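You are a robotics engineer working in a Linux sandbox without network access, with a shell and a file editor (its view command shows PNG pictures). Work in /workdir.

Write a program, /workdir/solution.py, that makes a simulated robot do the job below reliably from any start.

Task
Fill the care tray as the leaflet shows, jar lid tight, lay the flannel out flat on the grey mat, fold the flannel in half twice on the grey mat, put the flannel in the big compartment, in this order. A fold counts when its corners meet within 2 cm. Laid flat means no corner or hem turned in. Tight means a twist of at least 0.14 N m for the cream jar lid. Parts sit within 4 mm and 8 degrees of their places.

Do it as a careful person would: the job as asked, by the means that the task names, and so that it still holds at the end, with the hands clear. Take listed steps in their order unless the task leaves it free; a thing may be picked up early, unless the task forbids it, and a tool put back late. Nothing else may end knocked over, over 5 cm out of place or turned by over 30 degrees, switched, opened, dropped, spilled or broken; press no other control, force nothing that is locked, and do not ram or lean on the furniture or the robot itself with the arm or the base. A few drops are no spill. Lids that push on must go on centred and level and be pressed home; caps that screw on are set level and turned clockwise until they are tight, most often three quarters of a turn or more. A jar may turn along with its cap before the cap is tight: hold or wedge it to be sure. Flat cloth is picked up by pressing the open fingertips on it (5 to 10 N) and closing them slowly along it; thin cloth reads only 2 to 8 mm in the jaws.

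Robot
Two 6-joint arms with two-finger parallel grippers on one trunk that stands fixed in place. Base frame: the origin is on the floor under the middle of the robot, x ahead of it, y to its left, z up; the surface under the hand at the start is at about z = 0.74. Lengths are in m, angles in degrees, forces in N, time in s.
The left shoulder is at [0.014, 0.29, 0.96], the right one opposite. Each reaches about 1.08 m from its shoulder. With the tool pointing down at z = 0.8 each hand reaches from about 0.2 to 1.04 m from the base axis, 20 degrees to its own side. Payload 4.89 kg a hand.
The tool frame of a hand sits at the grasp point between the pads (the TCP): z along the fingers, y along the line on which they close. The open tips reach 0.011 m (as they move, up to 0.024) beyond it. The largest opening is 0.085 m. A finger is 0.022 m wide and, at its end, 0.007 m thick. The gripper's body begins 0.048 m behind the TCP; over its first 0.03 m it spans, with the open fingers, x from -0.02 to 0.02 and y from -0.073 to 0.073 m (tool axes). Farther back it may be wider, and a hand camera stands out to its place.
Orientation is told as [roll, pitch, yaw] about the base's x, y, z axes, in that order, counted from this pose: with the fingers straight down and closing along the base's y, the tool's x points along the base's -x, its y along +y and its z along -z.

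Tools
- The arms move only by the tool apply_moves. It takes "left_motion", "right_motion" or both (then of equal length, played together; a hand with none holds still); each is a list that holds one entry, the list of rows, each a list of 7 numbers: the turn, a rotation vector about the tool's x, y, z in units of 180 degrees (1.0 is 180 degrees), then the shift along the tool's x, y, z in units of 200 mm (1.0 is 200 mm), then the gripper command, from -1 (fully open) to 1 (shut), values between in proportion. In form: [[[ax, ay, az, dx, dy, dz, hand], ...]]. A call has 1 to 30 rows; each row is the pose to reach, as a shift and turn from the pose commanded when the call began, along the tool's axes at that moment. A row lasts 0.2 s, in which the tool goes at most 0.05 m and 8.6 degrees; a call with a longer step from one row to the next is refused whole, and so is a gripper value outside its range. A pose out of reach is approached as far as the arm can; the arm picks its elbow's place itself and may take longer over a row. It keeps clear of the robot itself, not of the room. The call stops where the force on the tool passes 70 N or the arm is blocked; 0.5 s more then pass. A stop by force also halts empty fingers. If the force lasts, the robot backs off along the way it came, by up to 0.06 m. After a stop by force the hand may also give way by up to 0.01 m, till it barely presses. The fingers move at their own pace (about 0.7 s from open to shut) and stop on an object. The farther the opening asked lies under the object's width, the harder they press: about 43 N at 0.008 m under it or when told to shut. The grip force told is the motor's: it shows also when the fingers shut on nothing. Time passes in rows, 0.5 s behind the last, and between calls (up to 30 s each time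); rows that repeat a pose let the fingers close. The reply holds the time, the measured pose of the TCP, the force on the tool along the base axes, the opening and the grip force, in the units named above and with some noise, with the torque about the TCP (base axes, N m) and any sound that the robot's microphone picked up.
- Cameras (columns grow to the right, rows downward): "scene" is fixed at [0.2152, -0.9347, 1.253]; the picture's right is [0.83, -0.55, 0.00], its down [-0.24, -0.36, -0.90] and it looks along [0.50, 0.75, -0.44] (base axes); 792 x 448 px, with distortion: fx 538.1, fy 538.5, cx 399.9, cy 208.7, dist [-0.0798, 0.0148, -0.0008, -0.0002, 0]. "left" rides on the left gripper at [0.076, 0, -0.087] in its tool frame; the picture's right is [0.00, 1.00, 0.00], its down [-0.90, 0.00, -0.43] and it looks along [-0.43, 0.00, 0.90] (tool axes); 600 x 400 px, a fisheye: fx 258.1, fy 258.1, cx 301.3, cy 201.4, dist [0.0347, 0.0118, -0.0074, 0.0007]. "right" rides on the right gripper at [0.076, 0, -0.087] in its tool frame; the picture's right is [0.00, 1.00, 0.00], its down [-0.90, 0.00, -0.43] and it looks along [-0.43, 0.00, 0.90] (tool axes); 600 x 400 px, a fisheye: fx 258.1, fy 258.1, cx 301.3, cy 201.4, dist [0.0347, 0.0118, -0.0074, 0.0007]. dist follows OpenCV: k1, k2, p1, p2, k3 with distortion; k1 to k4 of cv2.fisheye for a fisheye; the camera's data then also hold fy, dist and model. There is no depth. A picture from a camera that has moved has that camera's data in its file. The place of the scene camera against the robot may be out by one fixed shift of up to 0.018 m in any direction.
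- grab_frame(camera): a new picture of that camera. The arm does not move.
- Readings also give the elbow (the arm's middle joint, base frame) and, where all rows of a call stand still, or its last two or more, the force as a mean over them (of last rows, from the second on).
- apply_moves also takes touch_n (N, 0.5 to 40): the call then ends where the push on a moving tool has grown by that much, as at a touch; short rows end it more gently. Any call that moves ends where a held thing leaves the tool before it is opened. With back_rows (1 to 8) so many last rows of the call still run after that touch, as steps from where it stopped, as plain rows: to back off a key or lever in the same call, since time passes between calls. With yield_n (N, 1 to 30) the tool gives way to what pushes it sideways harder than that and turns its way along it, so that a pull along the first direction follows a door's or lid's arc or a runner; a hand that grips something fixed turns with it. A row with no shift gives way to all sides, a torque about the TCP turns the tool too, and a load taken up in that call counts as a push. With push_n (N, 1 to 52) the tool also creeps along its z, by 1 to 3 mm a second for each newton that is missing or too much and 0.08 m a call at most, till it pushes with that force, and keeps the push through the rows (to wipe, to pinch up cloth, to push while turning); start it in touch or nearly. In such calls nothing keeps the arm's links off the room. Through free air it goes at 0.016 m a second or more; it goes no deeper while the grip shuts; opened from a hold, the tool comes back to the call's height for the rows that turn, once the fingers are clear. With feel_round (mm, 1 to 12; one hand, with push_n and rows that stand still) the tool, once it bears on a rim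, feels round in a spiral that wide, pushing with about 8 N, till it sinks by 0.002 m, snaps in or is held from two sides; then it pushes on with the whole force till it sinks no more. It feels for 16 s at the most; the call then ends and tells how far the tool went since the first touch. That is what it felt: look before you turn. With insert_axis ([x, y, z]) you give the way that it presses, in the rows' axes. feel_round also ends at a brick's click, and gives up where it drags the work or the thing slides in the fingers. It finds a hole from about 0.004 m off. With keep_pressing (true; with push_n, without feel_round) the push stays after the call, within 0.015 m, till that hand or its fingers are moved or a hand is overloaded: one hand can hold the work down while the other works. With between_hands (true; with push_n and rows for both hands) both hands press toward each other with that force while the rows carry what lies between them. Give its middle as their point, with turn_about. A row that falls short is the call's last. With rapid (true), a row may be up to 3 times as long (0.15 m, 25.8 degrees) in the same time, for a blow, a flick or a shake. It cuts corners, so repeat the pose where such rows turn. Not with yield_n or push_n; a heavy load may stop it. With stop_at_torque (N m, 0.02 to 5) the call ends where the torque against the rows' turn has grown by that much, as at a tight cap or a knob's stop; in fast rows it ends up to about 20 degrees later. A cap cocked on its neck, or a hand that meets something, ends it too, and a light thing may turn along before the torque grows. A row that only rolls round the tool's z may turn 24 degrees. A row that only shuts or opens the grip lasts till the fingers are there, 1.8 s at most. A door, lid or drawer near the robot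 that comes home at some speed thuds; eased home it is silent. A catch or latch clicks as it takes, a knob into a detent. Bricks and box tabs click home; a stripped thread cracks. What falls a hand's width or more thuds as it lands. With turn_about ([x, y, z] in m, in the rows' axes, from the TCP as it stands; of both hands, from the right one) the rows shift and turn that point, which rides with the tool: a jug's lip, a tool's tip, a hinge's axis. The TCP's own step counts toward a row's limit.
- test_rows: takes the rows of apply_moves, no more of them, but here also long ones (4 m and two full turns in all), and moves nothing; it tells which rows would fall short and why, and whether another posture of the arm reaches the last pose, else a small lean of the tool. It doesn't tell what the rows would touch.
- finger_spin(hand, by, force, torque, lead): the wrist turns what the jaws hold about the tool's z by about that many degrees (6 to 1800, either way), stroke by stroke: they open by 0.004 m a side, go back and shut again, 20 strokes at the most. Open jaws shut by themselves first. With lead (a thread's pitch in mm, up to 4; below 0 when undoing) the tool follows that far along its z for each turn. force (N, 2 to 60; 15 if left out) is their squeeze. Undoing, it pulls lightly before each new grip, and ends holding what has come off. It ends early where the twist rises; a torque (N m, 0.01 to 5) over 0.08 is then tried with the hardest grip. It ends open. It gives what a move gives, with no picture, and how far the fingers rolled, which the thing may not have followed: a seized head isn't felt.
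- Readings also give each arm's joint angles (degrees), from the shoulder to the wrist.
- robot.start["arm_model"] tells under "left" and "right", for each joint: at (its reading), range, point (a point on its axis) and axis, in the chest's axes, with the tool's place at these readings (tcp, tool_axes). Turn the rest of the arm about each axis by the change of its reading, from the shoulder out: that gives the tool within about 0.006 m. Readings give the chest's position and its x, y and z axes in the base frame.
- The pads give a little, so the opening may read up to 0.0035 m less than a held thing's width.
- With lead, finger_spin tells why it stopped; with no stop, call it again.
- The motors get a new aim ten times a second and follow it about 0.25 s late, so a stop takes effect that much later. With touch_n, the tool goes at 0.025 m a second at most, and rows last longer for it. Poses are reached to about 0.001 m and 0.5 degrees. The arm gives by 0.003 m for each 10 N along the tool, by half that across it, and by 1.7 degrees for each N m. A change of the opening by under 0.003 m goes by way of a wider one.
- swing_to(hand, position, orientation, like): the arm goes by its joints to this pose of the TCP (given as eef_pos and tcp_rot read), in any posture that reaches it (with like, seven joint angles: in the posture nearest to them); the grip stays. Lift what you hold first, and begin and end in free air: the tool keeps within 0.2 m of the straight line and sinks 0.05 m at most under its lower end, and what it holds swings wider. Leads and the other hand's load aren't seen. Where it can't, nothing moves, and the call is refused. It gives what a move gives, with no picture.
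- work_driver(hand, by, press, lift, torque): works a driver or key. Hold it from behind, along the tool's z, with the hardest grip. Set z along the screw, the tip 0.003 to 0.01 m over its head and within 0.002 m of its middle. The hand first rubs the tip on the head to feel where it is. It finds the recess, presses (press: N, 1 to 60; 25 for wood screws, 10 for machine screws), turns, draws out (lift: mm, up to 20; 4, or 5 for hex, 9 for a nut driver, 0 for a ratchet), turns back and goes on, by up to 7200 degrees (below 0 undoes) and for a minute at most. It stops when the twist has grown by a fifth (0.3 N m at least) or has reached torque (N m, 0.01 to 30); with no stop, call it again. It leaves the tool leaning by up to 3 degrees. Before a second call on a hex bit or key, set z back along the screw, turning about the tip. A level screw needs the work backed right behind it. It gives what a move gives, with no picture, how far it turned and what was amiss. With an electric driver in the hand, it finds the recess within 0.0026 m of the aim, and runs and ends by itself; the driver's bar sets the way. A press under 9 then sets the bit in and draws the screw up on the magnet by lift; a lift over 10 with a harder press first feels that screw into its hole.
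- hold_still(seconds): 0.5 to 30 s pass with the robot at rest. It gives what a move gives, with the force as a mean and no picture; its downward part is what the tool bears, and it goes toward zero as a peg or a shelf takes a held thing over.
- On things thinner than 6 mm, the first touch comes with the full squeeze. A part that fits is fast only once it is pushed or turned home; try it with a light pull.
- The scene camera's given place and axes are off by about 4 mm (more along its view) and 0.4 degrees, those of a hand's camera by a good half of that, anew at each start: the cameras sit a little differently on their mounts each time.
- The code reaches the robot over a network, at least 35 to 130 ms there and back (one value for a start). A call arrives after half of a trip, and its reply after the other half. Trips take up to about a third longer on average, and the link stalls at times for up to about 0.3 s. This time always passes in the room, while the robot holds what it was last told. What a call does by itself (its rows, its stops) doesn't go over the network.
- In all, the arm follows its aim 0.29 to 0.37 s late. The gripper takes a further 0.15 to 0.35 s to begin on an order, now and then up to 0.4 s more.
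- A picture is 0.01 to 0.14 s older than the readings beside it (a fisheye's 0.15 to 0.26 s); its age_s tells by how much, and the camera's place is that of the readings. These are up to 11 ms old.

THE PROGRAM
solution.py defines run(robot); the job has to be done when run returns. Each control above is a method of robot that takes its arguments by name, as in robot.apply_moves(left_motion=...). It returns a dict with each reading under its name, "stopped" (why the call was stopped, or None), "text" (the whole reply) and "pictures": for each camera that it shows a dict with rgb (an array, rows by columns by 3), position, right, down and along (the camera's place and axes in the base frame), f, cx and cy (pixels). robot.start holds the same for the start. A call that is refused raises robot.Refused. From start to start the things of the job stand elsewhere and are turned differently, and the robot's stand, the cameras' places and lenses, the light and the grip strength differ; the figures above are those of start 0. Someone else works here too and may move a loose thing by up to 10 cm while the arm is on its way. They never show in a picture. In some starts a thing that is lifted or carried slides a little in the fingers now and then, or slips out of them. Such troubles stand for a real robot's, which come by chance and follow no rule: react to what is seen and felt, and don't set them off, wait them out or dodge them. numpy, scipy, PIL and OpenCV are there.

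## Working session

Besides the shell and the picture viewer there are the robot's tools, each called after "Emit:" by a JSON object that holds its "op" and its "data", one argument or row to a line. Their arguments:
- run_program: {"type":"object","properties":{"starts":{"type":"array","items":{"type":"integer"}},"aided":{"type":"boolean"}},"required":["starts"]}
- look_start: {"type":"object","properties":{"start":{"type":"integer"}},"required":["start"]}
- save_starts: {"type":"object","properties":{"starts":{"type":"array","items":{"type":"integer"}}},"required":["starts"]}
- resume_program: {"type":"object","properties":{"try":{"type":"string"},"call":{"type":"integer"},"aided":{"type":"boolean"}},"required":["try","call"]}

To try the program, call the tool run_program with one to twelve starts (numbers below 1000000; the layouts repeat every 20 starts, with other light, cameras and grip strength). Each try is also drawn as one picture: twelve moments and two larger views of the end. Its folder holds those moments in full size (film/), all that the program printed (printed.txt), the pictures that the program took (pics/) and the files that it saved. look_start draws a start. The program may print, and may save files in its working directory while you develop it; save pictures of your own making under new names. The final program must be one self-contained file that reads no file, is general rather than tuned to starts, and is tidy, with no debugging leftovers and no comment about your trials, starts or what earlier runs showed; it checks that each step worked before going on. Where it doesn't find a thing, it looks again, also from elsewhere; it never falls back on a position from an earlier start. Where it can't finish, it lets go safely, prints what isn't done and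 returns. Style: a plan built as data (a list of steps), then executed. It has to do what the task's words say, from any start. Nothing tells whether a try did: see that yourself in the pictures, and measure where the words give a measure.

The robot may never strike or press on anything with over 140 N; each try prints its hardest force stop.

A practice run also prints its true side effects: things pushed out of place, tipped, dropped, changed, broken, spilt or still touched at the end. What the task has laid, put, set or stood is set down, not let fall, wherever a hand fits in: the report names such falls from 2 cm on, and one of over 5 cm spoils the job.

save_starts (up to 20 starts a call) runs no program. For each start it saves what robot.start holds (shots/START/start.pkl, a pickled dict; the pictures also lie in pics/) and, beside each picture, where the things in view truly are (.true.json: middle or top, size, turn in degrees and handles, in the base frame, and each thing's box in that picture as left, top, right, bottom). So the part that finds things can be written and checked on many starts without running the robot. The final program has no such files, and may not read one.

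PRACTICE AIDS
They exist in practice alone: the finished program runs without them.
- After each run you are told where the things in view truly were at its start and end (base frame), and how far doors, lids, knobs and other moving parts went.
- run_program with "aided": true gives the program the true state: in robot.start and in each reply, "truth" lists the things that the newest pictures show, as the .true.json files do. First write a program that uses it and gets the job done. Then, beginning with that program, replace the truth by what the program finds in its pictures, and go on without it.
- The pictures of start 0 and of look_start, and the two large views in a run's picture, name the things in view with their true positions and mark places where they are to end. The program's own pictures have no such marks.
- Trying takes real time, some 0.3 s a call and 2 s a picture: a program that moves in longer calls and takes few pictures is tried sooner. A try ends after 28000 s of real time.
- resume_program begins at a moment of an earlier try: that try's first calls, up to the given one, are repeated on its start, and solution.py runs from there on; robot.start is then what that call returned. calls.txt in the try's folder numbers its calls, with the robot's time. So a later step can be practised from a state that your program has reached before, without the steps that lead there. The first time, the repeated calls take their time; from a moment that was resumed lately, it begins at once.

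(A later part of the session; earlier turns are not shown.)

```bash
cd /workdir && wc -l src/*.py dev/*.py && cat src/a_base.py src/c_job.py
```

```text
   230 src/a_base.py
   210 src/b_view.py
    92 src/c_job.py
   504 src/d_tray.py
   205 src/d_tray_fallen.py
   655 src/e_cloth.py
    26 dev/an4.py
    28 dev/an5.py
    18 dev/an6.py
    26 dev/an7.py
    21 dev/an8.py
     9 dev/an9.py
    46 dev/base.py
    24 dev/cam.py
    24 dev/corners.py
    23 dev/cornerseq.py
    84 dev/devlib.py
   469 dev/e_cloth_030.py
   538 dev/e_cloth_032.py
   547 dev/e_cloth_034.py
   610 dev/e_cloth_051.py
   650 dev/e_cloth_052.py
   634 dev/e_cloth_053.py
   493 dev/e_cloth_old.py
    16 dev/edge.py
    13 dev/exp.py
    19 dev/flatview.py
    30 dev/fold2.py
     6 dev/m1.py
     6 dev/m2.py
    25 dev/mock.py
    11 dev/mont.py
    10 dev/pick.py
     8 dev/sheet.py
     3 dev/stack.py
    17 dev/story.py
    21 dev/t1.py
    11 dev/t10.py
    28 dev/t2.py
    92 dev/t3.py
     6 dev/t4.py
    51 dev/t5.py
    13 dev/t6.py
    21 dev/t7.py
    12 dev/t8.py
    24 dev/t9.py
    13 dev/tagged.py
    16 dev/trace.py
     7 dev/truth.py
  6645 total
"""Fill the shoe care tray as its leaflet shows, then flatten, fold and stow the flannel."""
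from collections import namedtuple
from dataclasses import dataclass, field

import cv2
import numpy as np
from scipy.ndimage import gaussian_filter
from scipy.optimize import differential_evolution, least_squares
from scipy.spatial.transform import Rotation

TABLE = 0.74
HANDS = ("left", "right")
OTHER = {"left": "right", "right": "left"}
SIDE = {"left": 1.0, "right": -1.0}
UP = np.array([0.0, 0.0, 1.0])


class Trouble(Exception):
    """Something did not go as intended."""


class Blocked(Trouble):
    """A hand did not get to where it was sent."""


class Untidy(Trouble):
    """A step was carried out, but its result is not as neat as it should be."""


# ---------------------------------------------------------------- geometry

def between(values, low, high):
    return (values > low) & (values < high)


def unit(v):
    return np.asarray(v, float) / max(np.linalg.norm(v), 1e-9)


def across(v):
    """The plane vector v, turned left by a right angle."""
    return np.array([-v[1], v[0]])


def heading(degrees):
    return np.array([np.cos(np.radians(degrees)), np.sin(np.radians(degrees))])


def bearing(v):
    return float(np.degrees(np.arctan2(v[1], v[0])))


def wrap(degrees, period=360.0):
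    return (degrees + period / 2) % period - period / 2


def at(xy, z):
    return np.array([xy[0], xy[1], z], float)


def turned(rotvec):
    return Rotation.from_rotvec(rotvec).as_matrix()


def yawed(degrees):
    return turned(UP * np.radians(degrees))


def angle_between(a, b):
    return float(np.degrees(Rotation.from_matrix(a.T @ b).magnitude()))


class Pose(namedtuple("Pose", "p R")):
    """A place and three axes."""

    def __matmul__(self, other):
        return Pose(self.p + self.R @ other.p, self.R @ other.R)

    def inverse(self):
        return Pose(-self.R.T @ self.p, self.R.T)

    def carry(self, points):
        return np.asarray(points, float) @ self.R.T + self.p

    def shifted(self, by):
        return Pose(self.p + by, self.R)

    def nudged(self, six):
        """Shifted by six[:3] and turned by six[3:], both in its own axes."""
        return self @ Pose(np.asarray(six[:3], float), turned(six[3:]))

    def toward(self, other, share):
        """Part of the way to the other pose; the yaw never passes 180 degrees, where the wrist ends."""
        spin = other.yaw - self.yaw
        tilt = Rotation.from_matrix(self.R.T @ yawed(-spin) @ other.R).as_rotvec()
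        return Pose(self.p + share * (other.p - self.p), yawed(share * spin) @ self.R @ turned(share * tilt))

    def turn_to(self, other):
        """How many degrees of turning that way takes."""
        return 4 * max(angle_between(self.toward(other, k / 4).R, self.toward(other, (k + 1) / 4).R) for k in range(4))

    @property
    def xy(self):
        return self.p[:2]

    @property
    def yaw(self):
        """The turn about the vertical, read off the y axis so that it also suits a tool."""
        return wrap(bearing(self.R[:2, 1]) - 90)


# ---------------------------------------------------------------- the arms

DOWN = np.diag([-1.0, 1.0, -1.0])
OPEN, SHUT = 0.085, 0.0
TIP = 0.023                 # from the grasp point to the tips of nearly shut fingers
ARM_FOLDED, ARM_STRETCHED = 0.165, 0.810
WRIST_LINK, WRIST_OFFSET, WRIST_HEIGHT = 0.1, 0.134, 0.242


def upright(xy, z, yaw=0.0):
    """The tool pose with the fingers straight down."""
    return Pose(at(xy, z), yawed(yaw) @ DOWN)


class Arms:
    """Moves the hands through poses given in the base frame and keeps the newest readings."""

    def __init__(self, robot):
        self.robot = robot
        self.readings = dict(robot.start)
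        self.opening = {hand: OPEN for hand in HANDS}
        chest = np.array(robot.start["chest position"])
        self.shoulder = {hand: chest + robot.start["arm_model"][hand]["point"][0] for hand in HANDS}

    def call(self, control, **arguments):
        try:
            reply = getattr(self.robot, control)(**arguments)
        except self.robot.Refused as refusal:
            raise Blocked(f"{control} was refused: {refusal}") from refusal
        self.readings.update(reply)
        return reply

    def pose(self, hand):
        turn = Rotation.from_euler("xyz", self.readings[hand + "_tcp_rot"], degrees=True)
        return Pose(np.array(self.readings[hand + "_eef_pos"], float), turn.as_matrix() @ DOWN)

    def width(self, hand):
        return self.readings[hand + "_width"]

    def force(self, hand):
        return np.array(self.readings[hand + "_force"], float)

    def stretch(self, hand, pose):
        """The distance from shoulder to wrist for a pose with the fingers more or less down."""
        wrist = pose.p - WRIST_HEIGHT * pose.R[:, 2] - self.shoulder[hand]
        out = np.sqrt(max(wrist[:2] @ wrist[:2] - WRIST_OFFSET ** 2, 0.0))
        lean = pose.R[:2, 2] @ unit(wrist[:2])
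        return np.hypot(out - WRIST_LINK * np.sqrt(1 - lean ** 2), wrist[2] - WRIST_LINK * lean)

    def reaches(self, hand, pose):
        return ARM_FOLDED <= self.stretch(hand, pose) <= ARM_STRETCHED

    def leaning(self, hand, pose):
        """The pose, with the fingers leant outward or inward as far as it takes to reach it."""
        axis = at(across(unit(pose.xy - self.shoulder[hand][:2])), 0) * np.sign(0.5 - self.stretch(hand, pose))
        for degrees in range(0, 46):
            leant = Pose(pose.p, turned(axis * np.radians(degrees)) @ pose.R)
            if self.reaches(hand, leant):
                break
        return leant

    def rows(self, hand, origin, poses):
        """(pose, opening) pairs as the rows of a call that begins at origin."""
        rows = []
        for pose, opening in poses:
            step = origin.inverse() @ pose
            turn = Rotation.from_matrix(step.R).as_rotvec() / np.pi
            rows.append([*map(float, turn), *map(float, step.p / 0.2), float(1 - 2 * opening / OPEN)])
        return {hand + "_motion": [rows]}

    def track(self, paths, step):
        """Paths of equal length, cut into rows. An entry is a pose or a new opening."""
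        now = {hand: (self.pose(hand), self.opening[hand]) for hand in paths}
        track = {hand: [] for hand in paths}
        for entries in zip(*paths.values()):
            goal = {hand: (entry, now[hand][1]) if isinstance(entry, Pose) else (now[hand][0], entry)
                    for hand, entry in zip(paths, entries)}
            count = 1 + int(max(max(np.linalg.norm(goal[hand][0].p - now[hand][0].p) / step,
                                    now[hand][0].turn_to(goal[hand][0]) / 8.0) for hand in paths))
            for hand in paths:
                track[hand] += [(now[hand][0].toward(goal[hand][0], (k + 1) / count), goal[hand][1])
                                for k in range(count)]
            now = goal
        return track

    def move(self, step=0.045, **paths):
        """Free motion of one hand or both; raises Blocked unless they arrive."""
        track = self.track(paths, step)
        for first in range(0, len(next(iter(track.values()))), 30):
            part = {hand: poses[first:first + 30] for hand, poses in track.items()}
            reply = self.play(part)
            for hand, poses in part.items():
                now, goal = self.pose(hand), poses[-1][0]
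                if reply["stopped"] or np.linalg.norm(now.p - goal.p) > 0.012 or angle_between(now.R, goal.R) > 4:
                    raise Blocked(reply["stopped"] or f"the {hand} hand fell short")

    def play(self, track, **options):
        for hand, poses in track.items():
            options.update(self.rows(hand, self.pose(hand), poses))
            self.opening[hand] = poses[-1][1]
        return self.call("apply_moves", **options)

    def go(self, hand, *path, step=0.045):
        self.move(step, **{hand: path})

    def settle(self, hand, pose):
        """Goes to a pose and takes out what error is left."""
        for _ in range(3):
            self.go(hand, pose)
            now = self.pose(hand)
            if np.linalg.norm(now.p - pose.p) < 0.0005 and angle_between(now.R, pose.R) < 0.4:
                break

    def feel(self, hand, *path, step=0.004, **options):
        """One call that may end at a touch; tells why it stopped, if it did."""
        track = self.track({hand: path}, step)
        return self.play({hand: track[hand][:30]}, **options)["stopped"]


# ---------------------------------------------------------------- the job's state

MAT_SIZE, MAT_TOP = np.array([0.33, 0.35]), TABLE + 0.002
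TRAY_SIZE = np.array([0.192, 0.336])
CAMERA_OUT, CAMERA_BACK = 0.076, 0.087


@dataclass
class Job:
    """The arms, and what has been learnt about the bench so far."""
    arms: Arms
    mount_error: dict = field(default_factory=lambda: {hand: np.zeros(6) for hand in HANDS})
    mat: Pose = None
    tray: Pose = None
    survey: list = field(default_factory=list)
    places: dict = field(default_factory=dict)      # where the loose parts are thought to be
    looks: dict = field(default_factory=dict)       # a close view of each part, with its pose in that view
    seated: list = field(default_factory=list)
    gripping: bool = False                          # whether the right hand has been shut on a part
    cloth: object = None                            # the flannel as it was last seen
    folds: int = 0
    lengthwise: float = 0.0                         # the bearing of the first fold, toward the loose corners

    def view(self, hand):
        picture = self.arms.call("grab_frame", camera=hand)["pictures"][hand]
        return View(picture, self.arms.pose(hand), self.arms.opening[hand], self.mount_error[hand])

    def viewpoint(self, hand, xy, height, yaw=0.0):
        """A tool pose whose camera is that high over the table and has the place in its clear field."""
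        xy = xy + heading(yaw) * (CAMERA_OUT - 0.13 * height)
        return self.arms.leaning(hand, upright(xy, TABLE + height - CAMERA_BACK, yaw))

    def look(self, hand, xy, height, yaw=0.0):
        now = self.arms.pose(hand)
        lifted = self.arms.leaning(hand, Pose(at(now.xy, max(now.p[2], 0.87)), now.R))
        self.arms.go(hand, lifted, self.viewpoint(hand, xy, height, yaw), OPEN)
        return self.view(hand)

    def room_beside_tray(self, xy):
        local = (xy - self.tray.xy) @ yawed(self.tray.yaw)[:2, :2]
        return np.linalg.norm(np.maximum(np.abs(local) - TRAY_SIZE / 2, 0), axis=-1)

    def rest_pose(self, hand):
        y = 0.1 if self.mat is None else self.mat.p[1]
        return upright((0.48, y + SIDE[hand] * 0.48), 1.02)

    def park(self, *hands):
        """Lifts the hands and takes them to their own sides, out of each other's way."""
        paths = {}
        for hand in hands:
            now = self.arms.pose(hand)
            lifted = self.arms.leaning(hand, upright(now.xy, max(now.p[2], 0.93), now.yaw))
            paths[hand] = [lifted, self.rest_pose(hand)]
        if any(np.linalg.norm(self.arms.pose(hand).p - path[-1].p) > 0.03 for hand, path in paths.items()):
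            self.arms.move(**paths)


# ---------------------------------------------------------------- the mat

def spot_mat(views):
    chart = Chart(views, (0.3, -0.35), (1.1, 0.55), MAT_TOP, 0.005)
    light, red, blue = shades(chart.rgb)
    grey = (np.abs(red + 0.04) < 0.07) & (np.abs(blue + 0.05) < 0.08) & (light > 0.5) & (light < 1.15)
    a, b = MAT_SIZE / 2
    layers = [(grey, [(0, 0, a + 0.03, b + 0.03, -1.0), (0, 0, a, b, 1.0)]),
              (-1.0 * is_table(chart.rgb), [(0, 0, a, b, 1.0)])]
    score, xy, yaw = best_match(chart, layers, range(-15, 16, 3))
    return Pose(at(xy, MAT_TOP), yawed(yaw)) if score > 0.3 else None


def find_mat(job):
    """Finds the mat with the left camera, and with it that camera's error on its mount."""
    job.park("right")
    views = []
    for xy in ((0.68, 0.12), (0.75, 0.0), (0.6, 0.25)):
        views.append(job.look("left", np.array(xy), 0.42))
        mat = spot_mat(views)
        if mat is not None:
            break
    else:
        raise Trouble("the grey mat is not to be seen")
    job.mat = mat
    job.park("right")
    for offset, height, yaw in (((0, 0.06), 0.32, 70), ((-0.06, 0.03), 0.27, 0), ((0, -0.03), 0.32, -70)):
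        views.append(job.look("left", mat.xy + offset, height, yaw))
    fit = fit_outline(views, mat, rectangle(np.zeros(2), MAT_SIZE, 0, 0.008), greener_outside,
                      (0.02, 0.02, 0, 0, 0, 0.05), (0.015, 0.008, 0.004, 0.003), calibrate=True)
    if fit.support < 0.35:
        raise Trouble("the edges of the grey mat are unclear")
    job.mat, job.mount_error["left"] = fit.pose, fit.mount_error
```

```bash
cd /workdir && cat src/b_view.py
```

```text
# ---------------------------------------------------------------- pictures

TABLE_COLOUR = np.array([112.0, 138.0, 116.0], np.float32)


def balanced(rgb):
    """A picture's colours as they would be in plain light, judged by the green table top."""
    rgb = rgb.astype(np.float32)
    r, g, b = np.moveaxis(rgb, -1, 0)
    green = (g > 1.1 * r) & (g > 1.04 * b) & (g > 60)
    return rgb * (TABLE_COLOUR / np.median(rgb[green], axis=0)) if green.sum() > 500 else rgb


class View:
    """A picture of a hand's fisheye camera, with the place from which it was taken."""

    def __init__(self, picture, tool, opening, mount_error=np.zeros(6)):
        self.rgb = balanced(picture["rgb"])
        self.lens = picture["f"], picture["fy"], picture["cx"], picture["cy"], np.array(picture["dist"])
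        axes = Rotation.from_matrix(np.column_stack([picture[k] for k in ("right", "down", "along")]))
        self.told = Pose(np.array(picture["position"], float), axes.as_matrix())
        self.camera = self.told.nudged(mount_error)
        self.tool, self.opening = tool, opening

    def project(self, points, camera=None):
        fx, fy, cx, cy, k = self.lens
        x, y, z = np.moveaxis((camera or self.camera).inverse().carry(points), -1, 0)
        radius = np.hypot(x, y) + 1e-12
        angle = np.arctan2(radius, z)
        scale = angle * np.polyval([*k[::-1], 1.0], angle ** 2) / radius
        return np.stack([cx + fx * x * scale, cy + fy * y * scale], -1)

    def shows(self, points):
        """Which points lie inside the picture and are not hidden by the gripper."""
        u, v = np.moveaxis(self.project(points), -1, 0)
        height, width = self.rgb.shape[:2]
        seen = (u > 2) & (u < width - 3) & (v > 2) & (v < height - 3)
        seen &= np.hypot(u - width / 2, v - height / 2) < 0.49 * width
        eye = self.tool.inverse().carry(self.camera.p)
        ray = self.tool.inverse().carry(points) - eye
        for x in (0.014, 0.007, 0.0, -0.007, -0.014):
            share = (x - eye[0]) / np.minimum(ray[..., 0], -1e-6)
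            y, z = np.abs(eye[1] + share * ray[..., 1]), eye[2] + share * ray[..., 2]
            tips = 0.028 - 0.012 * (self.opening / OPEN) ** 2
            finger = (y > self.opening / 2 - 0.003) & (y < self.opening / 2 + 0.014 + 1.2 * (tips - z)) & (z < tips)
            seen &= ~((share < 1) & (finger | (z < -0.028)))
        return seen

    def sample(self, pixels):
        pixels = pixels.astype(np.float32)
        return cv2.remap(self.rgb, pixels[..., 0], pixels[..., 1], cv2.INTER_LINEAR, borderMode=cv2.BORDER_REPLICATE)


class Chart:
    """A level plane as one or more views show it; rows run along x and columns along y."""

    def __init__(self, views, low, high, z, cell):
        self.low, self.z, self.cell = np.array(low, float), z, cell
        x, y = (np.arange(a, b, cell) for a, b in zip(low, high))
        points = np.stack(np.broadcast_arrays(x[:, None], y[None, :], z), -1)
        self.xy = points[..., :2]
        self.rgb = np.zeros(points.shape, np.float32)
        nearest = np.full(points.shape[:2], np.inf)
        for view in views:
            distance = np.where(view.shows(points), np.linalg.norm(self.xy - view.camera.xy, axis=-1), np.inf)
            better = distance < nearest
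            self.rgb[better] = view.sample(view.project(points))[better]
            nearest = np.minimum(nearest, distance)
        self.seen = np.isfinite(nearest)

    def place(self, contour):
        """OpenCV's (column, row) points as (x, y)."""
        return self.low + np.asarray(contour, float).reshape(-1, 2)[:, ::-1] * self.cell

    def behind(self, view, points):
        """The cells that the hull of these points hides from a view's camera."""
        eye = view.camera.p
        flat = eye[:2] + (points[:, :2] - eye[:2]) * (self.z - eye[2]) / (points[:, 2:] - eye[2])
        hull = cv2.convexHull(np.int32(16 * (flat - self.low)[:, ::-1] / self.cell))
        return cv2.fillConvexPoly(np.zeros(self.seen.shape, np.uint8), hull, 1, shift=4) > 0


def shades(rgb):
    """Brightness against the table's, and the logarithms of red and of blue against green."""
    r, g, b = np.moveaxis(rgb + 6.0, -1, 0)
    return (r + g + b) / (TABLE_COLOUR.sum() + 18), np.log(r / g), np.log(b / g)


def is_table(rgb):
    light, red, blue = shades(rgb)
    return (red < -0.13) & (blue < -0.07) & (light > 0.4)


def stencil(boxes, yaw, cell, discs):
    """A turned correlation kernel; a box is (x, y, half x, half y, weight), and later ones cover earlier ones."""
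    radius = int(max(np.hypot(abs(x) + a, abs(y) + b) for x, y, a, b, _ in boxes) / cell) + 1
    grid = np.moveaxis(np.mgrid[-radius:radius + 1, -radius:radius + 1], 0, -1) * cell @ yawed(yaw)[:2, :2]
    kernel = np.zeros(grid.shape[:2], np.float32)
    for x, y, a, b, weight in boxes:
        kernel[np.linalg.norm((grid - (x, y)) / (a, b), 2 if discs else np.inf, axis=-1) <= 1] = weight
    return kernel / kernel.clip(0).sum()


def best_match(chart, layers, yaws, discs=False):
    """Where and how turned the (mask, boxes) layers fit best: score, place, yaw."""
    best = (-np.inf, None, None)
    for yaw in yaws:
        score = sum(cv2.filter2D((mask * chart.seen).astype(np.float32), -1, stencil(boxes, yaw, chart.cell, discs),
                                 borderType=cv2.BORDER_CONSTANT) for mask, boxes in layers)
        peak = np.unravel_index(score.argmax(), score.shape)
        if score[peak] > best[0]:
            best = (float(score[peak]), chart.xy[peak], yaw)
    return best


# ---------------------------------------------------------------- fitting outlines to edges

Outline = namedtuple("Outline", "points normals")


def circle(centre, radius, z, count=40):
    normals = np.array([at(heading(360 * k / count), 0) for k in range(count)])
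    return Outline(at(centre, z) + radius * normals, normals)


def rectangle(centre, size, z, spacing=0.004, corner=0.003):
    points, normals = [], []
    for normal in np.array([[1.0, 0], [0, 1], [-1, 0], [0, -1]]):
        depth, half = np.abs(normal) @ size / 2, np.abs(across(normal)) @ size / 2 - corner
        for along in np.linspace(-half, half, int(2 * half / spacing) + 2):
            points.append(at(centre + depth * normal + along * across(normal), z))
            normals.append(at(normal, 0))
    return Outline(np.array(points), np.array(normals))


def joined(*outlines):
    return Outline(*(np.concatenate(arrays) for arrays in zip(*outlines)))


def find_edges(view, pose, outline, span, contrast):
    """Searches across each point of the outline: which points have an edge, its pixel and its direction."""
    points, normals = pose.carry(outline.points), outline.normals @ pose.R.T
    middle = view.project(points)
    outward = (view.project(points + 0.001 * normals) - middle) / 0.001
    along = view.project(points + 0.001 * np.cross(pose.R[:, 2], normals)) - middle
    direction = along[:, ::-1] * (1, -1) / np.linalg.norm(along, axis=1, keepdims=True)
    scale = (outward * direction).sum(1, keepdims=True)
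    direction, scale = direction * np.sign(scale), np.abs(scale)
    reach = max(span * np.median(scale), 2.0)
    steps = np.arange(-reach - 2, reach + 2.01, 0.5)
    profile = view.sample(middle[:, None] + steps[None, :, None] * direction[:, None])
    profile = cv2.GaussianBlur(profile, (5, 1), 1.2)
    strength = contrast(profile[:, 4:], profile[:, :-4])
    peak = (strength * (1 - 0.3 * (steps[2:-2] / reach) ** 2))[:, 1:-1].argmax(1) + 1
    a, b, c = (strength[np.arange(len(peak)), peak + k] for k in (-1, 0, 1))
    offset = steps[2:-2][peak] + 0.25 * np.clip((a - c) / np.minimum(a - 2 * b + c, -1e-6), -2, 2)
    shown = view.shows(points + span * normals) & view.shows(points - span * normals)
    found = shown & (b > 4) & (b >= a) & (b >= c)
    return shown, found, middle + offset[:, None] * direction, direction


def leaves_background(outside, inside):
    def unlike(colours):
        return 60 * np.tanh(np.linalg.norm(colours - outside[:, -1:], axis=-1) / 60)

    return unlike(inside) - unlike(outside)


def brighter_outside(outside, inside):
    return (outside - inside).mean(-1)


def greener_outside(outside, inside):
    return (outside - inside) @ np.array([-1.0, 1.5, -0.5], np.float32)


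Fit = namedtuple("Fit", "pose support mount_error")


def fit_outline(views, pose, outline, contrast, slack, spans, calibrate=False):
    """Moves the outline onto the edges in the views.

    slack holds how far each of the six shifts and turns is expected to go, 0 for not at all. With
    calibrate, the camera's error on its mount is solved for as well. support is the share of the
    outline's visible points that end on an edge.
    """
    slack = np.concatenate([slack, np.repeat([0.004, 0.008], 3) * calibrate])
    free = slack > 0
    state = np.zeros(12)

    def misfit(values, edges):
        state[free] = values * slack[free]
        points = pose.nudged(state[:6]).carry(outline.points)
        gaps = [((view.project(points[found], view.told.nudged(state[6:]) if calibrate else None)
                  - pixels[found]) * directions[found]).sum(1)
                for view, (_, found, pixels, directions) in zip(views, edges)]
        return np.concatenate([*gaps, 0.3 * values])

    values = np.zeros(free.sum())
    for span in spans:
        edges = [find_edges(view, pose.nudged(state[:6]), outline, span, contrast) for view in views]
        values = least_squares(misfit, values, args=(edges,), loss="cauchy", f_scale=max(0.5, 200 * span)).x
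        gaps = misfit(values, edges)[:-len(values)]
        if calibrate:
            for view in views:
                view.camera = view.told.nudged(state[6:])
    shown = sum(edge[0].sum() for edge in edges)
    return Fit(pose.nudged(state[:6]), (np.abs(gaps) < 1.2).sum() / max(shown, 20), state[6:])
```

```bash
cd /workdir && cat src/d_tray.py
```

```text
# ---------------------------------------------------------------- the tray and its parts

INSERT_TOP, POCKET_FLOOR, RIM, COMPARTMENT_FLOOR = 0.029, 0.020, 0.032, 0.006
INSERT, INSERT_SIZE = np.array([0.0, 0.092, 0.0]), np.array([0.18, 0.138])
COMPARTMENT, COMPARTMENT_SIZE = np.array([0.0, -0.072, 0.0]), np.array([0.18, 0.18])
PLAY = 0.003                # by so much a pocket is wider than its part
LEAFLET_REACH = 0.24        # so far to the right of the mat's middle the leaflet behind it may show
BENCH_WIDTH = 0.655         # from the middle of the mat to the board of other work on the right


def black(light, red, blue):
    return (between(red, -0.08, 0.1) & between(blue, -0.17, 0.03)) * np.interp(light, (0.65, 0.8, 1.3, 1.6), (1, 0.7, 0.6, 0))


def brown(light, red, blue):
    return between(blue, -0.7, -0.03) * np.interp(red, (0.04, 0.1, 0.22, 0.32), (0, 0.5, 0.6, 1))


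def ochre(light, red, blue):
    return (blue < -0.47) & between(red, -0.12, 0.29) & (light > 0.7)


def beech(light, red, blue):
    return between(blue, -0.48, -0.23) & between(red, -0.04, 0.27) & (light > 1.05)


def white(light, red, blue):
    return (between(red, -0.1, 0.09) & between(blue, -0.35, 0.04)) * np.interp(light, (1.1, 1.5), (0, 1))


def azure(light, red, blue):
    return (blue > 0.05) & (red < -0.13)


@dataclass(frozen=True)
class Part:
    """A thing for the tray. Its pose is that of the middle of its underside."""
    name: str
    size: tuple
    band: tuple             # from what height to what height it shows that size
    height: float
    symmetry: int           # the turn after which it looks the same; 0 if it is round
    colour: object
    pocket: tuple           # in the tray's frame
    grip_height: float      # where the fingertips go
    squeeze: float = OPEN   # how far under its width the jaws are sent

    @property
    def solid(self):
        """Points that span it, about its middle."""
        top = circle((0.0, 0.0), min(self.size) / 2 - 0.004, self.height)
        return joined(self.outline(0.0), self.outline(self.band[1]), top).points - UP * self.height / 2

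    def outline(self, z, grown=0.0, centre=(0.0, 0.0)):
        if not self.symmetry:
            return circle(centre, (self.size[0] + grown) / 2, z)
        return rectangle(np.array(centre), np.add(self.size, grown), z, 0.003, 0.004)

    def distance(self, pose, xy):
        """How far places are from its footprint."""
        local = (xy - pose.xy) @ yawed(pose.yaw)[:2, :2]
        if not self.symmetry:
            return np.linalg.norm(local, axis=-1) - self.size[0] / 2
        return np.linalg.norm(np.maximum(np.abs(local) - np.array(self.size) / 2, 0), axis=-1)


BLACK_TIN = Part("black polish tin", (0.054, 0.054), (0.014, 0.0225), 0.023, 0, black, (-0.0561, 0.0598), 0.012)
BROWN_TIN = Part("brown polish tin", (0.054, 0.054), (0.014, 0.0225), 0.023, 0, brown, (0.0561, 0.0598), 0.012)
SUEDE = Part("suede block", (0.021, 0.05), (0.001, 0.0255), 0.026, 180, ochre, (0.0, 0.0598), 0.012)
BRUSH = Part("horsehair brush", (0.1, 0.034), (0.018, 0.03), 0.032, 180, beech, (-0.0299, 0.1298), 0.014)
JAR = Part("shoe cream jar", (0.044, 0.044), (0.006, 0.034), 0.044, 90, white, (0.0591, 0.1282), 0.015)
LID = Part("cream jar lid", (0.041, 0.041), (0.0, 0.0135), 0.014, 0, azure, JAR.pocket, 0.003, 0.0045)
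PARTS = (BLACK_TIN, BROWN_TIN, SUEDE, BRUSH, JAR, LID)
LID_BITE = 0.010            # so far the tight lid reaches down over the neck


def pockets(parts):
    return joined(*(part.outline(INSERT_TOP, PLAY, part.pocket) for part in parts))


def tray_edges(job):
    """The edges of the tray that are darker on their inner side, or would be if it were inside out."""
    border = rectangle(INSERT[:2], INSERT_SIZE, INSERT_TOP + 0.001, 0.008)
    empty = [part for part in PARTS if part is not LID and part not in job.seated]
    return joined(Outline(border.points, -border.normals), *([pockets(empty)] if empty else []))


def spot_tray(job, views):
    chart = Chart(views, job.mat.xy + (-0.5, -BENCH_WIDTH), job.mat.xy + (0.5, 0.2), TABLE + RIM, 0.004)
    light, red, blue = shades(chart.rgb)
    beige = between(red, -0.06, 0.14) & between(blue, -0.36, -0.12) & (light > 0.9)
    wood = between(red, 0.1, 0.5) & (light < 1.15)
    insert, compartment = (*INSERT[:2], *INSERT_SIZE / 2), (*COMPARTMENT[:2], *COMPARTMENT_SIZE / 2)
    layers = [(beige, [(*compartment, -1.0), (*insert, 1.0)]),
              (wood, [(*insert, -1.0), (*compartment, 1.0)]),
              (-1.0 * is_table(chart.rgb), [(0, 0, *TRAY_SIZE / 2, 1.0)])]
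    _, _, yaw = best_match(chart, layers, range(0, 360, 12))
    score, xy, yaw = best_match(chart, layers, np.arange(yaw - 10, yaw + 11, 2))
    return Pose(at(xy, TABLE), yawed(yaw)) if score > 0.8 else None


def tray_overlap(job, tray):
    """How far the tray reaches over the right edge of the mat."""
    corners = tray.carry([(x * TRAY_SIZE[0] / 2, y * TRAY_SIZE[1] / 2, 0) for x in (-1, 1) for y in (-1, 1)])
    return corners[:, 1].max() - (job.mat.p[1] - MAT_SIZE[1] / 2)


def fit_tray(job, views, pose, spans, calibrate=False):
    pose = Pose(at(pose.xy, np.interp(tray_overlap(job, pose), (0, 0.1), (TABLE, MAT_TOP))), pose.R)
    return fit_outline(views, pose, tray_edges(job), brighter_outside, (0.01, 0.01, 0, 0, 0, 0.05), spans, calibrate)


def survey(job, attempt=0):
    """Pictures of the right side of the bench; further attempts look from other sides."""
    job.park("left")
    yaw, shift = ((0, 0.0), (60, 0.06), (-60, -0.06))[attempt % 3]
    offsets = np.array([(-0.06, -0.2), (-0.22, -0.42), (-0.02, -0.45), (0.17, -0.4)]) + (0, shift)
    job.survey = [job.look("right", job.mat.xy + offset, 0.4, yaw) for offset in offsets]
    return job.survey


def find_tray(job):
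    """Finds the tray with the right camera; the first time also that camera's error on its mount."""
    calibrate = job.tray is None
    for attempt in range(3):
        rough = spot_tray(job, survey(job, attempt))
        if rough is None:
            continue
        middle = rough.carry(INSERT)[:2]
        looks = ((0.0, 0.3, -80), (0.05, 0.21, 0), (0.05, 0.21, 80)) if calibrate else ((0.0, 0.24, 0),)
        views = [job.look("right", middle - back * heading(yaw), height, yaw) for back, height, yaw in looks]
        fit = fit_tray(job, views, rough, (0.012, 0.006, 0.003, 0.002), calibrate)
        if fit.support > 0.55:
            job.tray = fit.pose
            if calibrate:
                job.mount_error["right"] = fit.mount_error
            return
    raise Trouble("the care tray is not to be seen")


def find_tray_again(job):
    """Looks at the tray where it last was, and over the whole bench if it is not there."""
    view = job.look("right", job.tray.carry(INSERT / 2)[:2], 0.3)
    rough = spot_tray(job, [view])
    fit = rough and fit_tray(job, [view], rough, (0.012, 0.006, 0.003, 0.002))
    if fit and fit.support > 0.55:
        job.tray = fit.pose
    else:
        find_tray(job)


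def follow_tray(job, view):
    """Brings the tray's pose up to date from a close view."""
    fit = fit_tray(job, [view], job.tray, (0.003, 0.002))
    change = job.tray.inverse() @ fit.pose
    if fit.support < 0.45:
        raise Trouble("the care tray is no longer where it was")
    if np.linalg.norm(change.carry(INSERT) - INSERT) > 0.0015 or abs(change.yaw) > 1:
        job.tray = fit.pose


def seat_of(job, part):
    """The pose that a part has in its pocket."""
    return job.tray @ Pose(at(part.pocket, POCKET_FLOOR), np.eye(3))


def neighbours(job, part):
    """The other parts, each with its pose."""
    poses = {**job.places, **{other: seat_of(job, other) for other in job.seated}}
    return {other: pose for other, pose in poses.items() if pose is not None and other is not part}


def ground(job, xy):
    """The height of whatever a part at this place stands on."""
    for part in job.seated:
        if part.distance(seat_of(job, part), xy) < 0:
            return job.tray.p[2] + POCKET_FLOOR + part.height
    if job.room_beside_tray(xy) == 0:
        on_insert = job.tray.inverse().carry(at(xy, 0))[1] > 0.02
        return job.tray.p[2] + ((INSERT_TOP + POCKET_FLOOR) / 2 if on_insert else COMPARTMENT_FLOOR)
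    return MAT_TOP if (np.abs(xy - job.mat.xy) < MAT_SIZE / 2).all() else TABLE


# ---------------------------------------------------------------- finding the parts

def spot_part(job, part, views, low, high, z, in_tray):
    """The best match of a part's colour and shape in a region, over all views that show it: score and pose."""
    charts = [Chart([view], low, high, z + part.band[1], 0.002) for view in views]
    chart = Chart(views, low, high, z + part.band[1], 0.002)
    colour = np.max([part.colour(*shades(each.rgb)) * each.seen * 1.0 for each in charts], 0)
    table = np.max([is_table(each.rgb) * each.seen * 1.0 for each in charts], 0)
    for other in job.seated if part is not LID else ():
        colour[other.distance(seat_of(job, other), chart.xy) < 0.008] = 0
    if not in_tray:
        colour[job.room_beside_tray(chart.xy) == 0] = 0
    colour[(chart.xy[..., 0] > job.mat.p[0] + MAT_SIZE[0] / 2) & (chart.xy[..., 1] > job.mat.p[1] - LEAFLET_REACH)] = 0
    a, b = np.array(part.size) / 2
    ring, gap, body = ((0, 0, a + more, b + more) for more in (0.02, 0.008, 0.0))
    layers = [(colour, [(*ring, -0.6), (*gap, 0.0), (*body, 1.0)]),
              (0.4 * table, [(*ring, 1.0), (*gap, 0.0), (*body, -1.5)])]
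    score, xy, yaw = best_match(chart, layers, range(0, part.symmetry or 1, 6), not part.symmetry)
    return score, Pose(at(xy, ground(job, xy)), yawed(yaw))


def silhouette(part, pose, view):
    """The part's outline as a camera sees it: its top, but its foot where a side faces the camera."""
    top = part.outline(part.band[1])
    facing = ((pose.inverse().carry(view.camera.p) - top.points) * top.normals).sum(1) > 0
    return Outline(top.points - np.outer(facing, UP) * np.ptp(part.band), top.normals)


def fit_part(part, view, pose, slack, spans):
    for span in spans:
        fit = fit_outline([view], pose, silhouette(part, pose, view), leaves_background, slack, [span])
        pose = fit.pose
    return fit


def spot_on_bench(job, part, views, in_tray=False):
    return spot_part(job, part, views, job.mat.xy + (-0.48, -BENCH_WIDTH), job.mat.xy + (0.5, 0.15), TABLE, in_tray)


def note_places(job):
    """Notes where the newest survey shows the parts that are still to be put in."""
    for part in PARTS:
        score, pose = spot_on_bench(job, part, job.survey)
        job.places[part] = pose if score > 0.8 and part not in job.seated else None


def search(job, part):
    """Looks over the bench, from more and more sides, until the part shows."""
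    views = []
    for attempt in range(3):
        views += survey(job, attempt)
        note_places(job)
        for in_tray in (False, True)[:attempt + 1]:
            score, pose = spot_on_bench(job, part, views, in_tray)
            if score > (0.6 if attempt else 0.8):
                return pose
    raise Trouble(f"the {part.name} is not to be seen")


# ---------------------------------------------------------------- moving the parts

HOVER = 0.04                # from the fingertips to the top of a part while it is looked at
SPARE = 0.014               # by so much the jaws are wider than a part on the way down


def tip_length(opening):
    return TIP - 0.056 + np.sqrt(0.057 ** 2 - (opening / 2 - 0.006) ** 2)


def jaw_width(part, pose, tool):
    """The part's width along the line on which the fingers close."""
    return part.size[int(abs(pose.R[:, 1] @ tool.R[:, 1]) > 0.7)]


def clearance(job, part, tool, width):
    """How much room the fingers have beside the tray and the other parts."""
    fingers = tool.carry([(x, side * (width + SPARE) / 2 + side * y, 0.015)
                          for x in (-0.011, 0, 0.011) for y in (0.0, 0.01) for side in (-1, 1)])[:, :2]
    gaps = [other.distance(pose, fingers).min() for other, pose in neighbours(job, part).items()
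            if (other, part) != (JAR, LID)]
    if job.room_beside_tray(tool.xy) > 0:
        gaps += [job.room_beside_tray(fingers).min(), fingers[:, 1].min() - job.mat.p[1] + BENCH_WIDTH + 0.005]
    return min(gaps + [0.02])


def rate(job, part, pose, tool, yaw):
    """The lower, the better a tool pose suits for holding the part there."""
    if not job.arms.reaches("right", tool.shifted(0.09 * UP)) or abs(tool.yaw) > 135:
        return np.inf
    room = clearance(job, part, tool, jaw_width(part, pose, tool))
    return angle_between(tool.R, upright(tool.xy, 0, tool.yaw).R) / 8 + abs(tool.yaw - yaw) / 90 - room / 0.004 + 10 * (room < 0.002)


def choose_grip(job, part, pose, yaw):
    """The tool pose for taking a part: clear of its neighbours, and pitched only as far as the reach asks for."""
    turns = range(0, 360, 15 if not part.symmetry else 180 if max(part.size) > OPEN else 90)
    grips = []
    for turn in turns:
        for pitch in np.radians(np.arange(-36, 37, 3)):
            axes = yawed(turn + (pose.yaw if part.symmetry else 0)) @ turned((0, pitch, 0)) @ DOWN
            tips = pose.p + UP * (part.grip_height + 0.008 * abs(np.sin(pitch)))
            grips.append(Pose(tips - tip_length(jaw_width(part, pose, Pose(tips, axes))) * axes[:, 2], axes))
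    grip = min(grips, key=lambda tool: rate(job, part, pose, tool, yaw))
    if rate(job, part, pose, grip, yaw) == np.inf:
        raise Trouble(f"the {part.name} is out of reach")
    return grip


def travel(job, goal, z, *more, step=0.045):
    """Takes the right hand to a pose by way of a level path at least that high."""
    arms = job.arms
    now = arms.pose("right")
    z = max(z, min(now.p[2], goal.p[2]))
    over = [arms.leaning("right", Pose(at(pose.xy, max(z, pose.p[2])), pose.R)) for pose in (now, goal)]
    arms.go("right", *over, goal, *more, step=step)


def sight(job, part):
    """Hovers over the part until it shows where it was thought to be; gives its pose and the grip for it."""
    arms = job.arms
    pose = job.places.get(part)
    for _ in range(6):
        pose = pose or search(job, part)
        grip = choose_grip(job, part, pose, arms.pose("right").yaw / 2)
        travel(job, grip.shifted(UP * (part.height - part.grip_height + HOVER)), 0.86, OPEN)
        view = job.view("right")
        by_tray = job.room_beside_tray(pose.xy) < 0.01
        score, rough = spot_part(job, part, [view], pose.xy - 0.13, pose.xy + 0.13, pose.p[2], by_tray)
        fit = fit_part(part, view, rough, (0.01, 0.01, 0, 0, 0, 0.2 * bool(part.symmetry)), (0.006, 0.003, 0.002))
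        if score < 0.45 or fit.support < 0.3:
            pose = None
            continue
        moved, pose = np.linalg.norm(fit.pose.p - pose.p), fit.pose
        job.places[part] = pose
        if moved < 0.012:
            job.looks.setdefault(part, (view, pose))
            return pose, choose_grip(job, part, pose, grip.yaw)
    raise Trouble(f"the {part.name} does not show clearly")


def close_on(job, part, width):
    job.gripping = True
    job.arms.go("right", max(width - part.squeeze, SHUT))


def holding_part(job):
    return job.gripping and job.arms.width("right") > job.arms.opening["right"] + 0.002


def check_hold(job, part, held):
    width = jaw_width(part, held, Pose(np.zeros(3), np.eye(3)))
    if not holding_part(job) or abs(job.arms.width("right") - width + 0.0015) > 0.0035:
        raise Trouble(f"the {part.name} is not in the fingers")


def take(job, part, pose, grip):
    """Picks the part up; gives its pose in the tool's frame."""
    arms = job.arms
    above = grip.shifted(UP * (part.height - part.grip_height + 0.012))
    arms.go("right", jaw_width(part, pose, grip) + SPARE, above, above, step=0.02)
    if arms.feel("right", grip, touch_n=6) and arms.pose("right").p[2] > grip.p[2] + 0.004:
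        raise Trouble(f"the fingers met something on their way down to the {part.name}")
    close_on(job, part, jaw_width(part, pose, grip))
    held = Pose((arms.pose("right").inverse() @ pose).p * (1, 0, 1), grip.R.T @ pose.R)
    check_hold(job, part, held)
    return held


def choose_release(job, part, held, seat):
    """The tool pose that brings the held part to its seat, in the best of the turns that look the same."""
    tools = [seat @ Pose(np.zeros(3), yawed(turn)) @ held.inverse() for turn in range(0, 360, part.symmetry or 15)]
    yaw = job.arms.pose("right").yaw
    return min(tools, key=lambda tool: rate(job, part, tool @ held, tool, yaw))


def shows_in_hand(job, part, held, view):
    """Whether the part's colour shows where it should be between the fingers."""
    points = (job.arms.pose("right") @ held).carry(part.outline(part.height, -0.012).points)
    return np.mean(part.colour(*shades(view.sample(view.project(points)[None]))) > 0) > 0.6


def carry_over(job, part, held, height):
    """Brings the held part over its pocket; gives the tool pose that has it that high above the pocket's floor."""
    tallest = max([job.tray.p[2] + POCKET_FLOOR + other.height for other in job.seated] + [TABLE + JAR.height])
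    seat = seat_of(job, part).shifted(height * UP)
    hover = choose_release(job, part, held, seat).shifted(UP * max(0.016, tallest + 0.008 - seat.p[2]))
    travel(job, hover, hover.p[2] + 0.004, step=0.03)
    check_hold(job, part, held)
    view = job.view("right")
    if part is LID and not shows_in_hand(job, part, held, view):
        raise Trouble(f"the {part.name} has slid in the fingers")
    follow_tray(job, view)
    return choose_release(job, part, held, seat_of(job, part).shifted(height * UP))


def release(job):
    arms = job.arms
    job.gripping = False
    arms.go("right", min(arms.width("right") + 0.009, OPEN))
    arms.go("right", arms.pose("right").shifted(0.035 * UP), step=0.015)


def put_in(job, part, held):
    """Lowers the held part into its pocket, feeling for it if it lands on the rim."""
    arms = job.arms
    seated = carry_over(job, part, held, 0.0)
    arms.settle("right", seated.shifted(UP * (INSERT_TOP - POCKET_FLOOR + 0.005)))
    check_hold(job, part, held)
    arms.feel("right", seated.shifted(-0.002 * UP), step=0.002, touch_n=4)
    check_hold(job, part, held)
    if arms.pose("right").p[2] > seated.p[2] + 0.005:
        down = -arms.pose("right").R[2]
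        arms.play({"right": [(arms.pose("right"), SHUT)] * 3}, push_n=8, feel_round=5, insert_axis=[*map(float, down)])
    release(job)


def feel_top(job, part, height):
    """By how much whatever is in the part's pocket stands higher than that, as the fingertips feel it."""
    arms, seat = job.arms, seat_of(job, part)
    yaw = arms.pose("right").yaw
    yaw += wrap(seat.yaw - yaw, 90) * bool(part.symmetry)
    opening = jaw_width(part, seat, upright(seat.xy, 0, yaw)) - 0.014
    axes = arms.leaning("right", upright(seat.xy, seat.p[2] + height + 0.06, yaw)).R
    lowest = 0.011 * abs(axes[2, 0]) + opening / 2 * abs(axes[2, 1])
    touch = Pose(seat.p + UP * (height + lowest) - tip_length(opening) * axes[:, 2], axes)
    travel(job, touch.shifted(0.022 * UP), 0, opening, touch.shifted(0.012 * UP), step=0.02)
    touched = arms.feel("right", touch.shifted(-0.005 * UP), step=0.0015, touch_n=3)
    excess = arms.pose("right").p[2] - touch.p[2] if touched else -np.inf
    arms.go("right", touch.shifted(0.035 * UP), step=0.015)
    return excess


def seat_part(job, part):
    """Puts a part in its pocket, and feels that it has gone down to the floor."""
    pose, grip = sight(job, part)
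    if np.linalg.norm(pose.xy - seat_of(job, part).xy) > 0.004 or feel_top(job, part, part.height) > 0.0025:
        put_in(job, part, take(job, part, pose, grip))
    job.places[part] = seat_of(job, part)
    if not -0.004 < feel_top(job, part, part.height) <= 0.0025:
        raise Trouble(f"the {part.name} does not sit in its pocket")
    job.seated.append(part)


def spin_lid(job, degrees, **options):
    reply = job.arms.call("finger_spin", hand="right", by=degrees, force=20, lead=2.5 if degrees > 0 else -2.5, **options)
    job.arms.opening["right"] = min(job.arms.width("right"), OPEN)
    return reply["stopped"]


def put_on_lid(job):
    """Sets the lid on the neck and screws it on; tells whether it came to a stop."""
    arms = job.arms
    held = take(job, LID, *sight(job, LID))
    on_neck = carry_over(job, LID, held, JAR.height - 0.004)
    arms.settle("right", on_neck.shifted(0.009 * UP))
    check_hold(job, LID, held)
    if not arms.feel("right", on_neck.shifted(-0.008 * UP), step=0.0015, touch_n=3):
        raise Trouble("the lid did not meet the jar")
    check_hold(job, LID, held)
    tips = (on_neck @ held).p[2] + LID.grip_height
    level = upright(seat_of(job, LID).xy, tips + tip_length(LID.size[0]), on_neck.yaw)
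    arms.go("right", LID.size[0] + 0.01, arms.leaning("right", level), step=0.005)
    for _ in range(3):
        stop = spin_lid(job, 720, torque=0.22)
        if stop:
            return "torque" in stop
    return False


def screw_lid(job, lid):
    """Screws the lid tight, and feels that it is down; one that stopped short of that is undone again."""
    arms = job.arms
    stopped = put_on_lid(job)
    grip = arms.pose("right")
    job.places[lid] = seat_of(job, lid)
    release(job)
    find_tray_again(job)
    excess = feel_top(job, lid, JAR.height + lid.height - LID_BITE)
    if stopped and abs(excess) <= 0.0025:
        job.seated.append(lid)
        return
    if excess > -0.004:
        grip = Pose(at(seat_of(job, lid).xy, grip.p[2]), grip.R)
        travel(job, grip.shifted(0.03 * UP), 0, lid.size[0] + SPARE, grip, step=0.01)
        spin_lid(job, -720)
        close_on(job, lid, lid.size[0])
        arms.go("right", arms.pose("right").shifted(0.02 * UP), step=0.005)
    raise Trouble("the lid did not go on")


# ---------------------------------------------------------------- sliding the tray

def slide_tray(job, goal):
    """Slides the tray to a place by the wall of the big compartment that faces most along the way."""
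    arms, tray = job.arms, job.tray
    way = at(goal - tray.xy, 0)
    half = TRAY_SIZE / 2 - 0.003
    walls = [((0.0, -half[1], 0.0), 0), ((half[0], -0.01, 0.0), 90), ((-half[0], -0.01, 0.0), 90)]
    place, turn = max(walls, key=lambda wall: abs(heading(tray.yaw + wall[1] + 90) @ unit(way[:2])) + wall[0][0] * tray.R[1, 0])
    grip = upright(tray.carry(place), tray.p[2] + RIM - 0.016 + TIP, wrap(tray.yaw + turn, 180))
    grip = arms.leaning("right", grip)
    job.park("left")
    travel(job, grip.shifted(0.028 * UP), 0.87, 0.026)
    if not arms.feel("right", grip, touch_n=6):
        arms.go("right", SHUT)
        if arms.width("right") > 0.002:
            arms.go("right", grip.shifted(way), step=0.008)
    arms.go("right", 0.02)
    arms.go("right", arms.pose("right").shifted(0.05 * UP), step=0.015)
    job.tray = tray.shifted(at(arms.pose("right").xy - grip.xy, 0))
    find_tray_again(job)


def clear_mat(job):
    """Slides the tray off the mat, if it stands on it."""
    if tray_overlap(job, job.tray) > 0.005:
        slide_tray(job, job.tray.xy - (0, tray_overlap(job, job.tray) + 0.015))
    if tray_overlap(job, job.tray) > 0.005:
        raise Trouble("the care tray still stands on the grey mat")
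```

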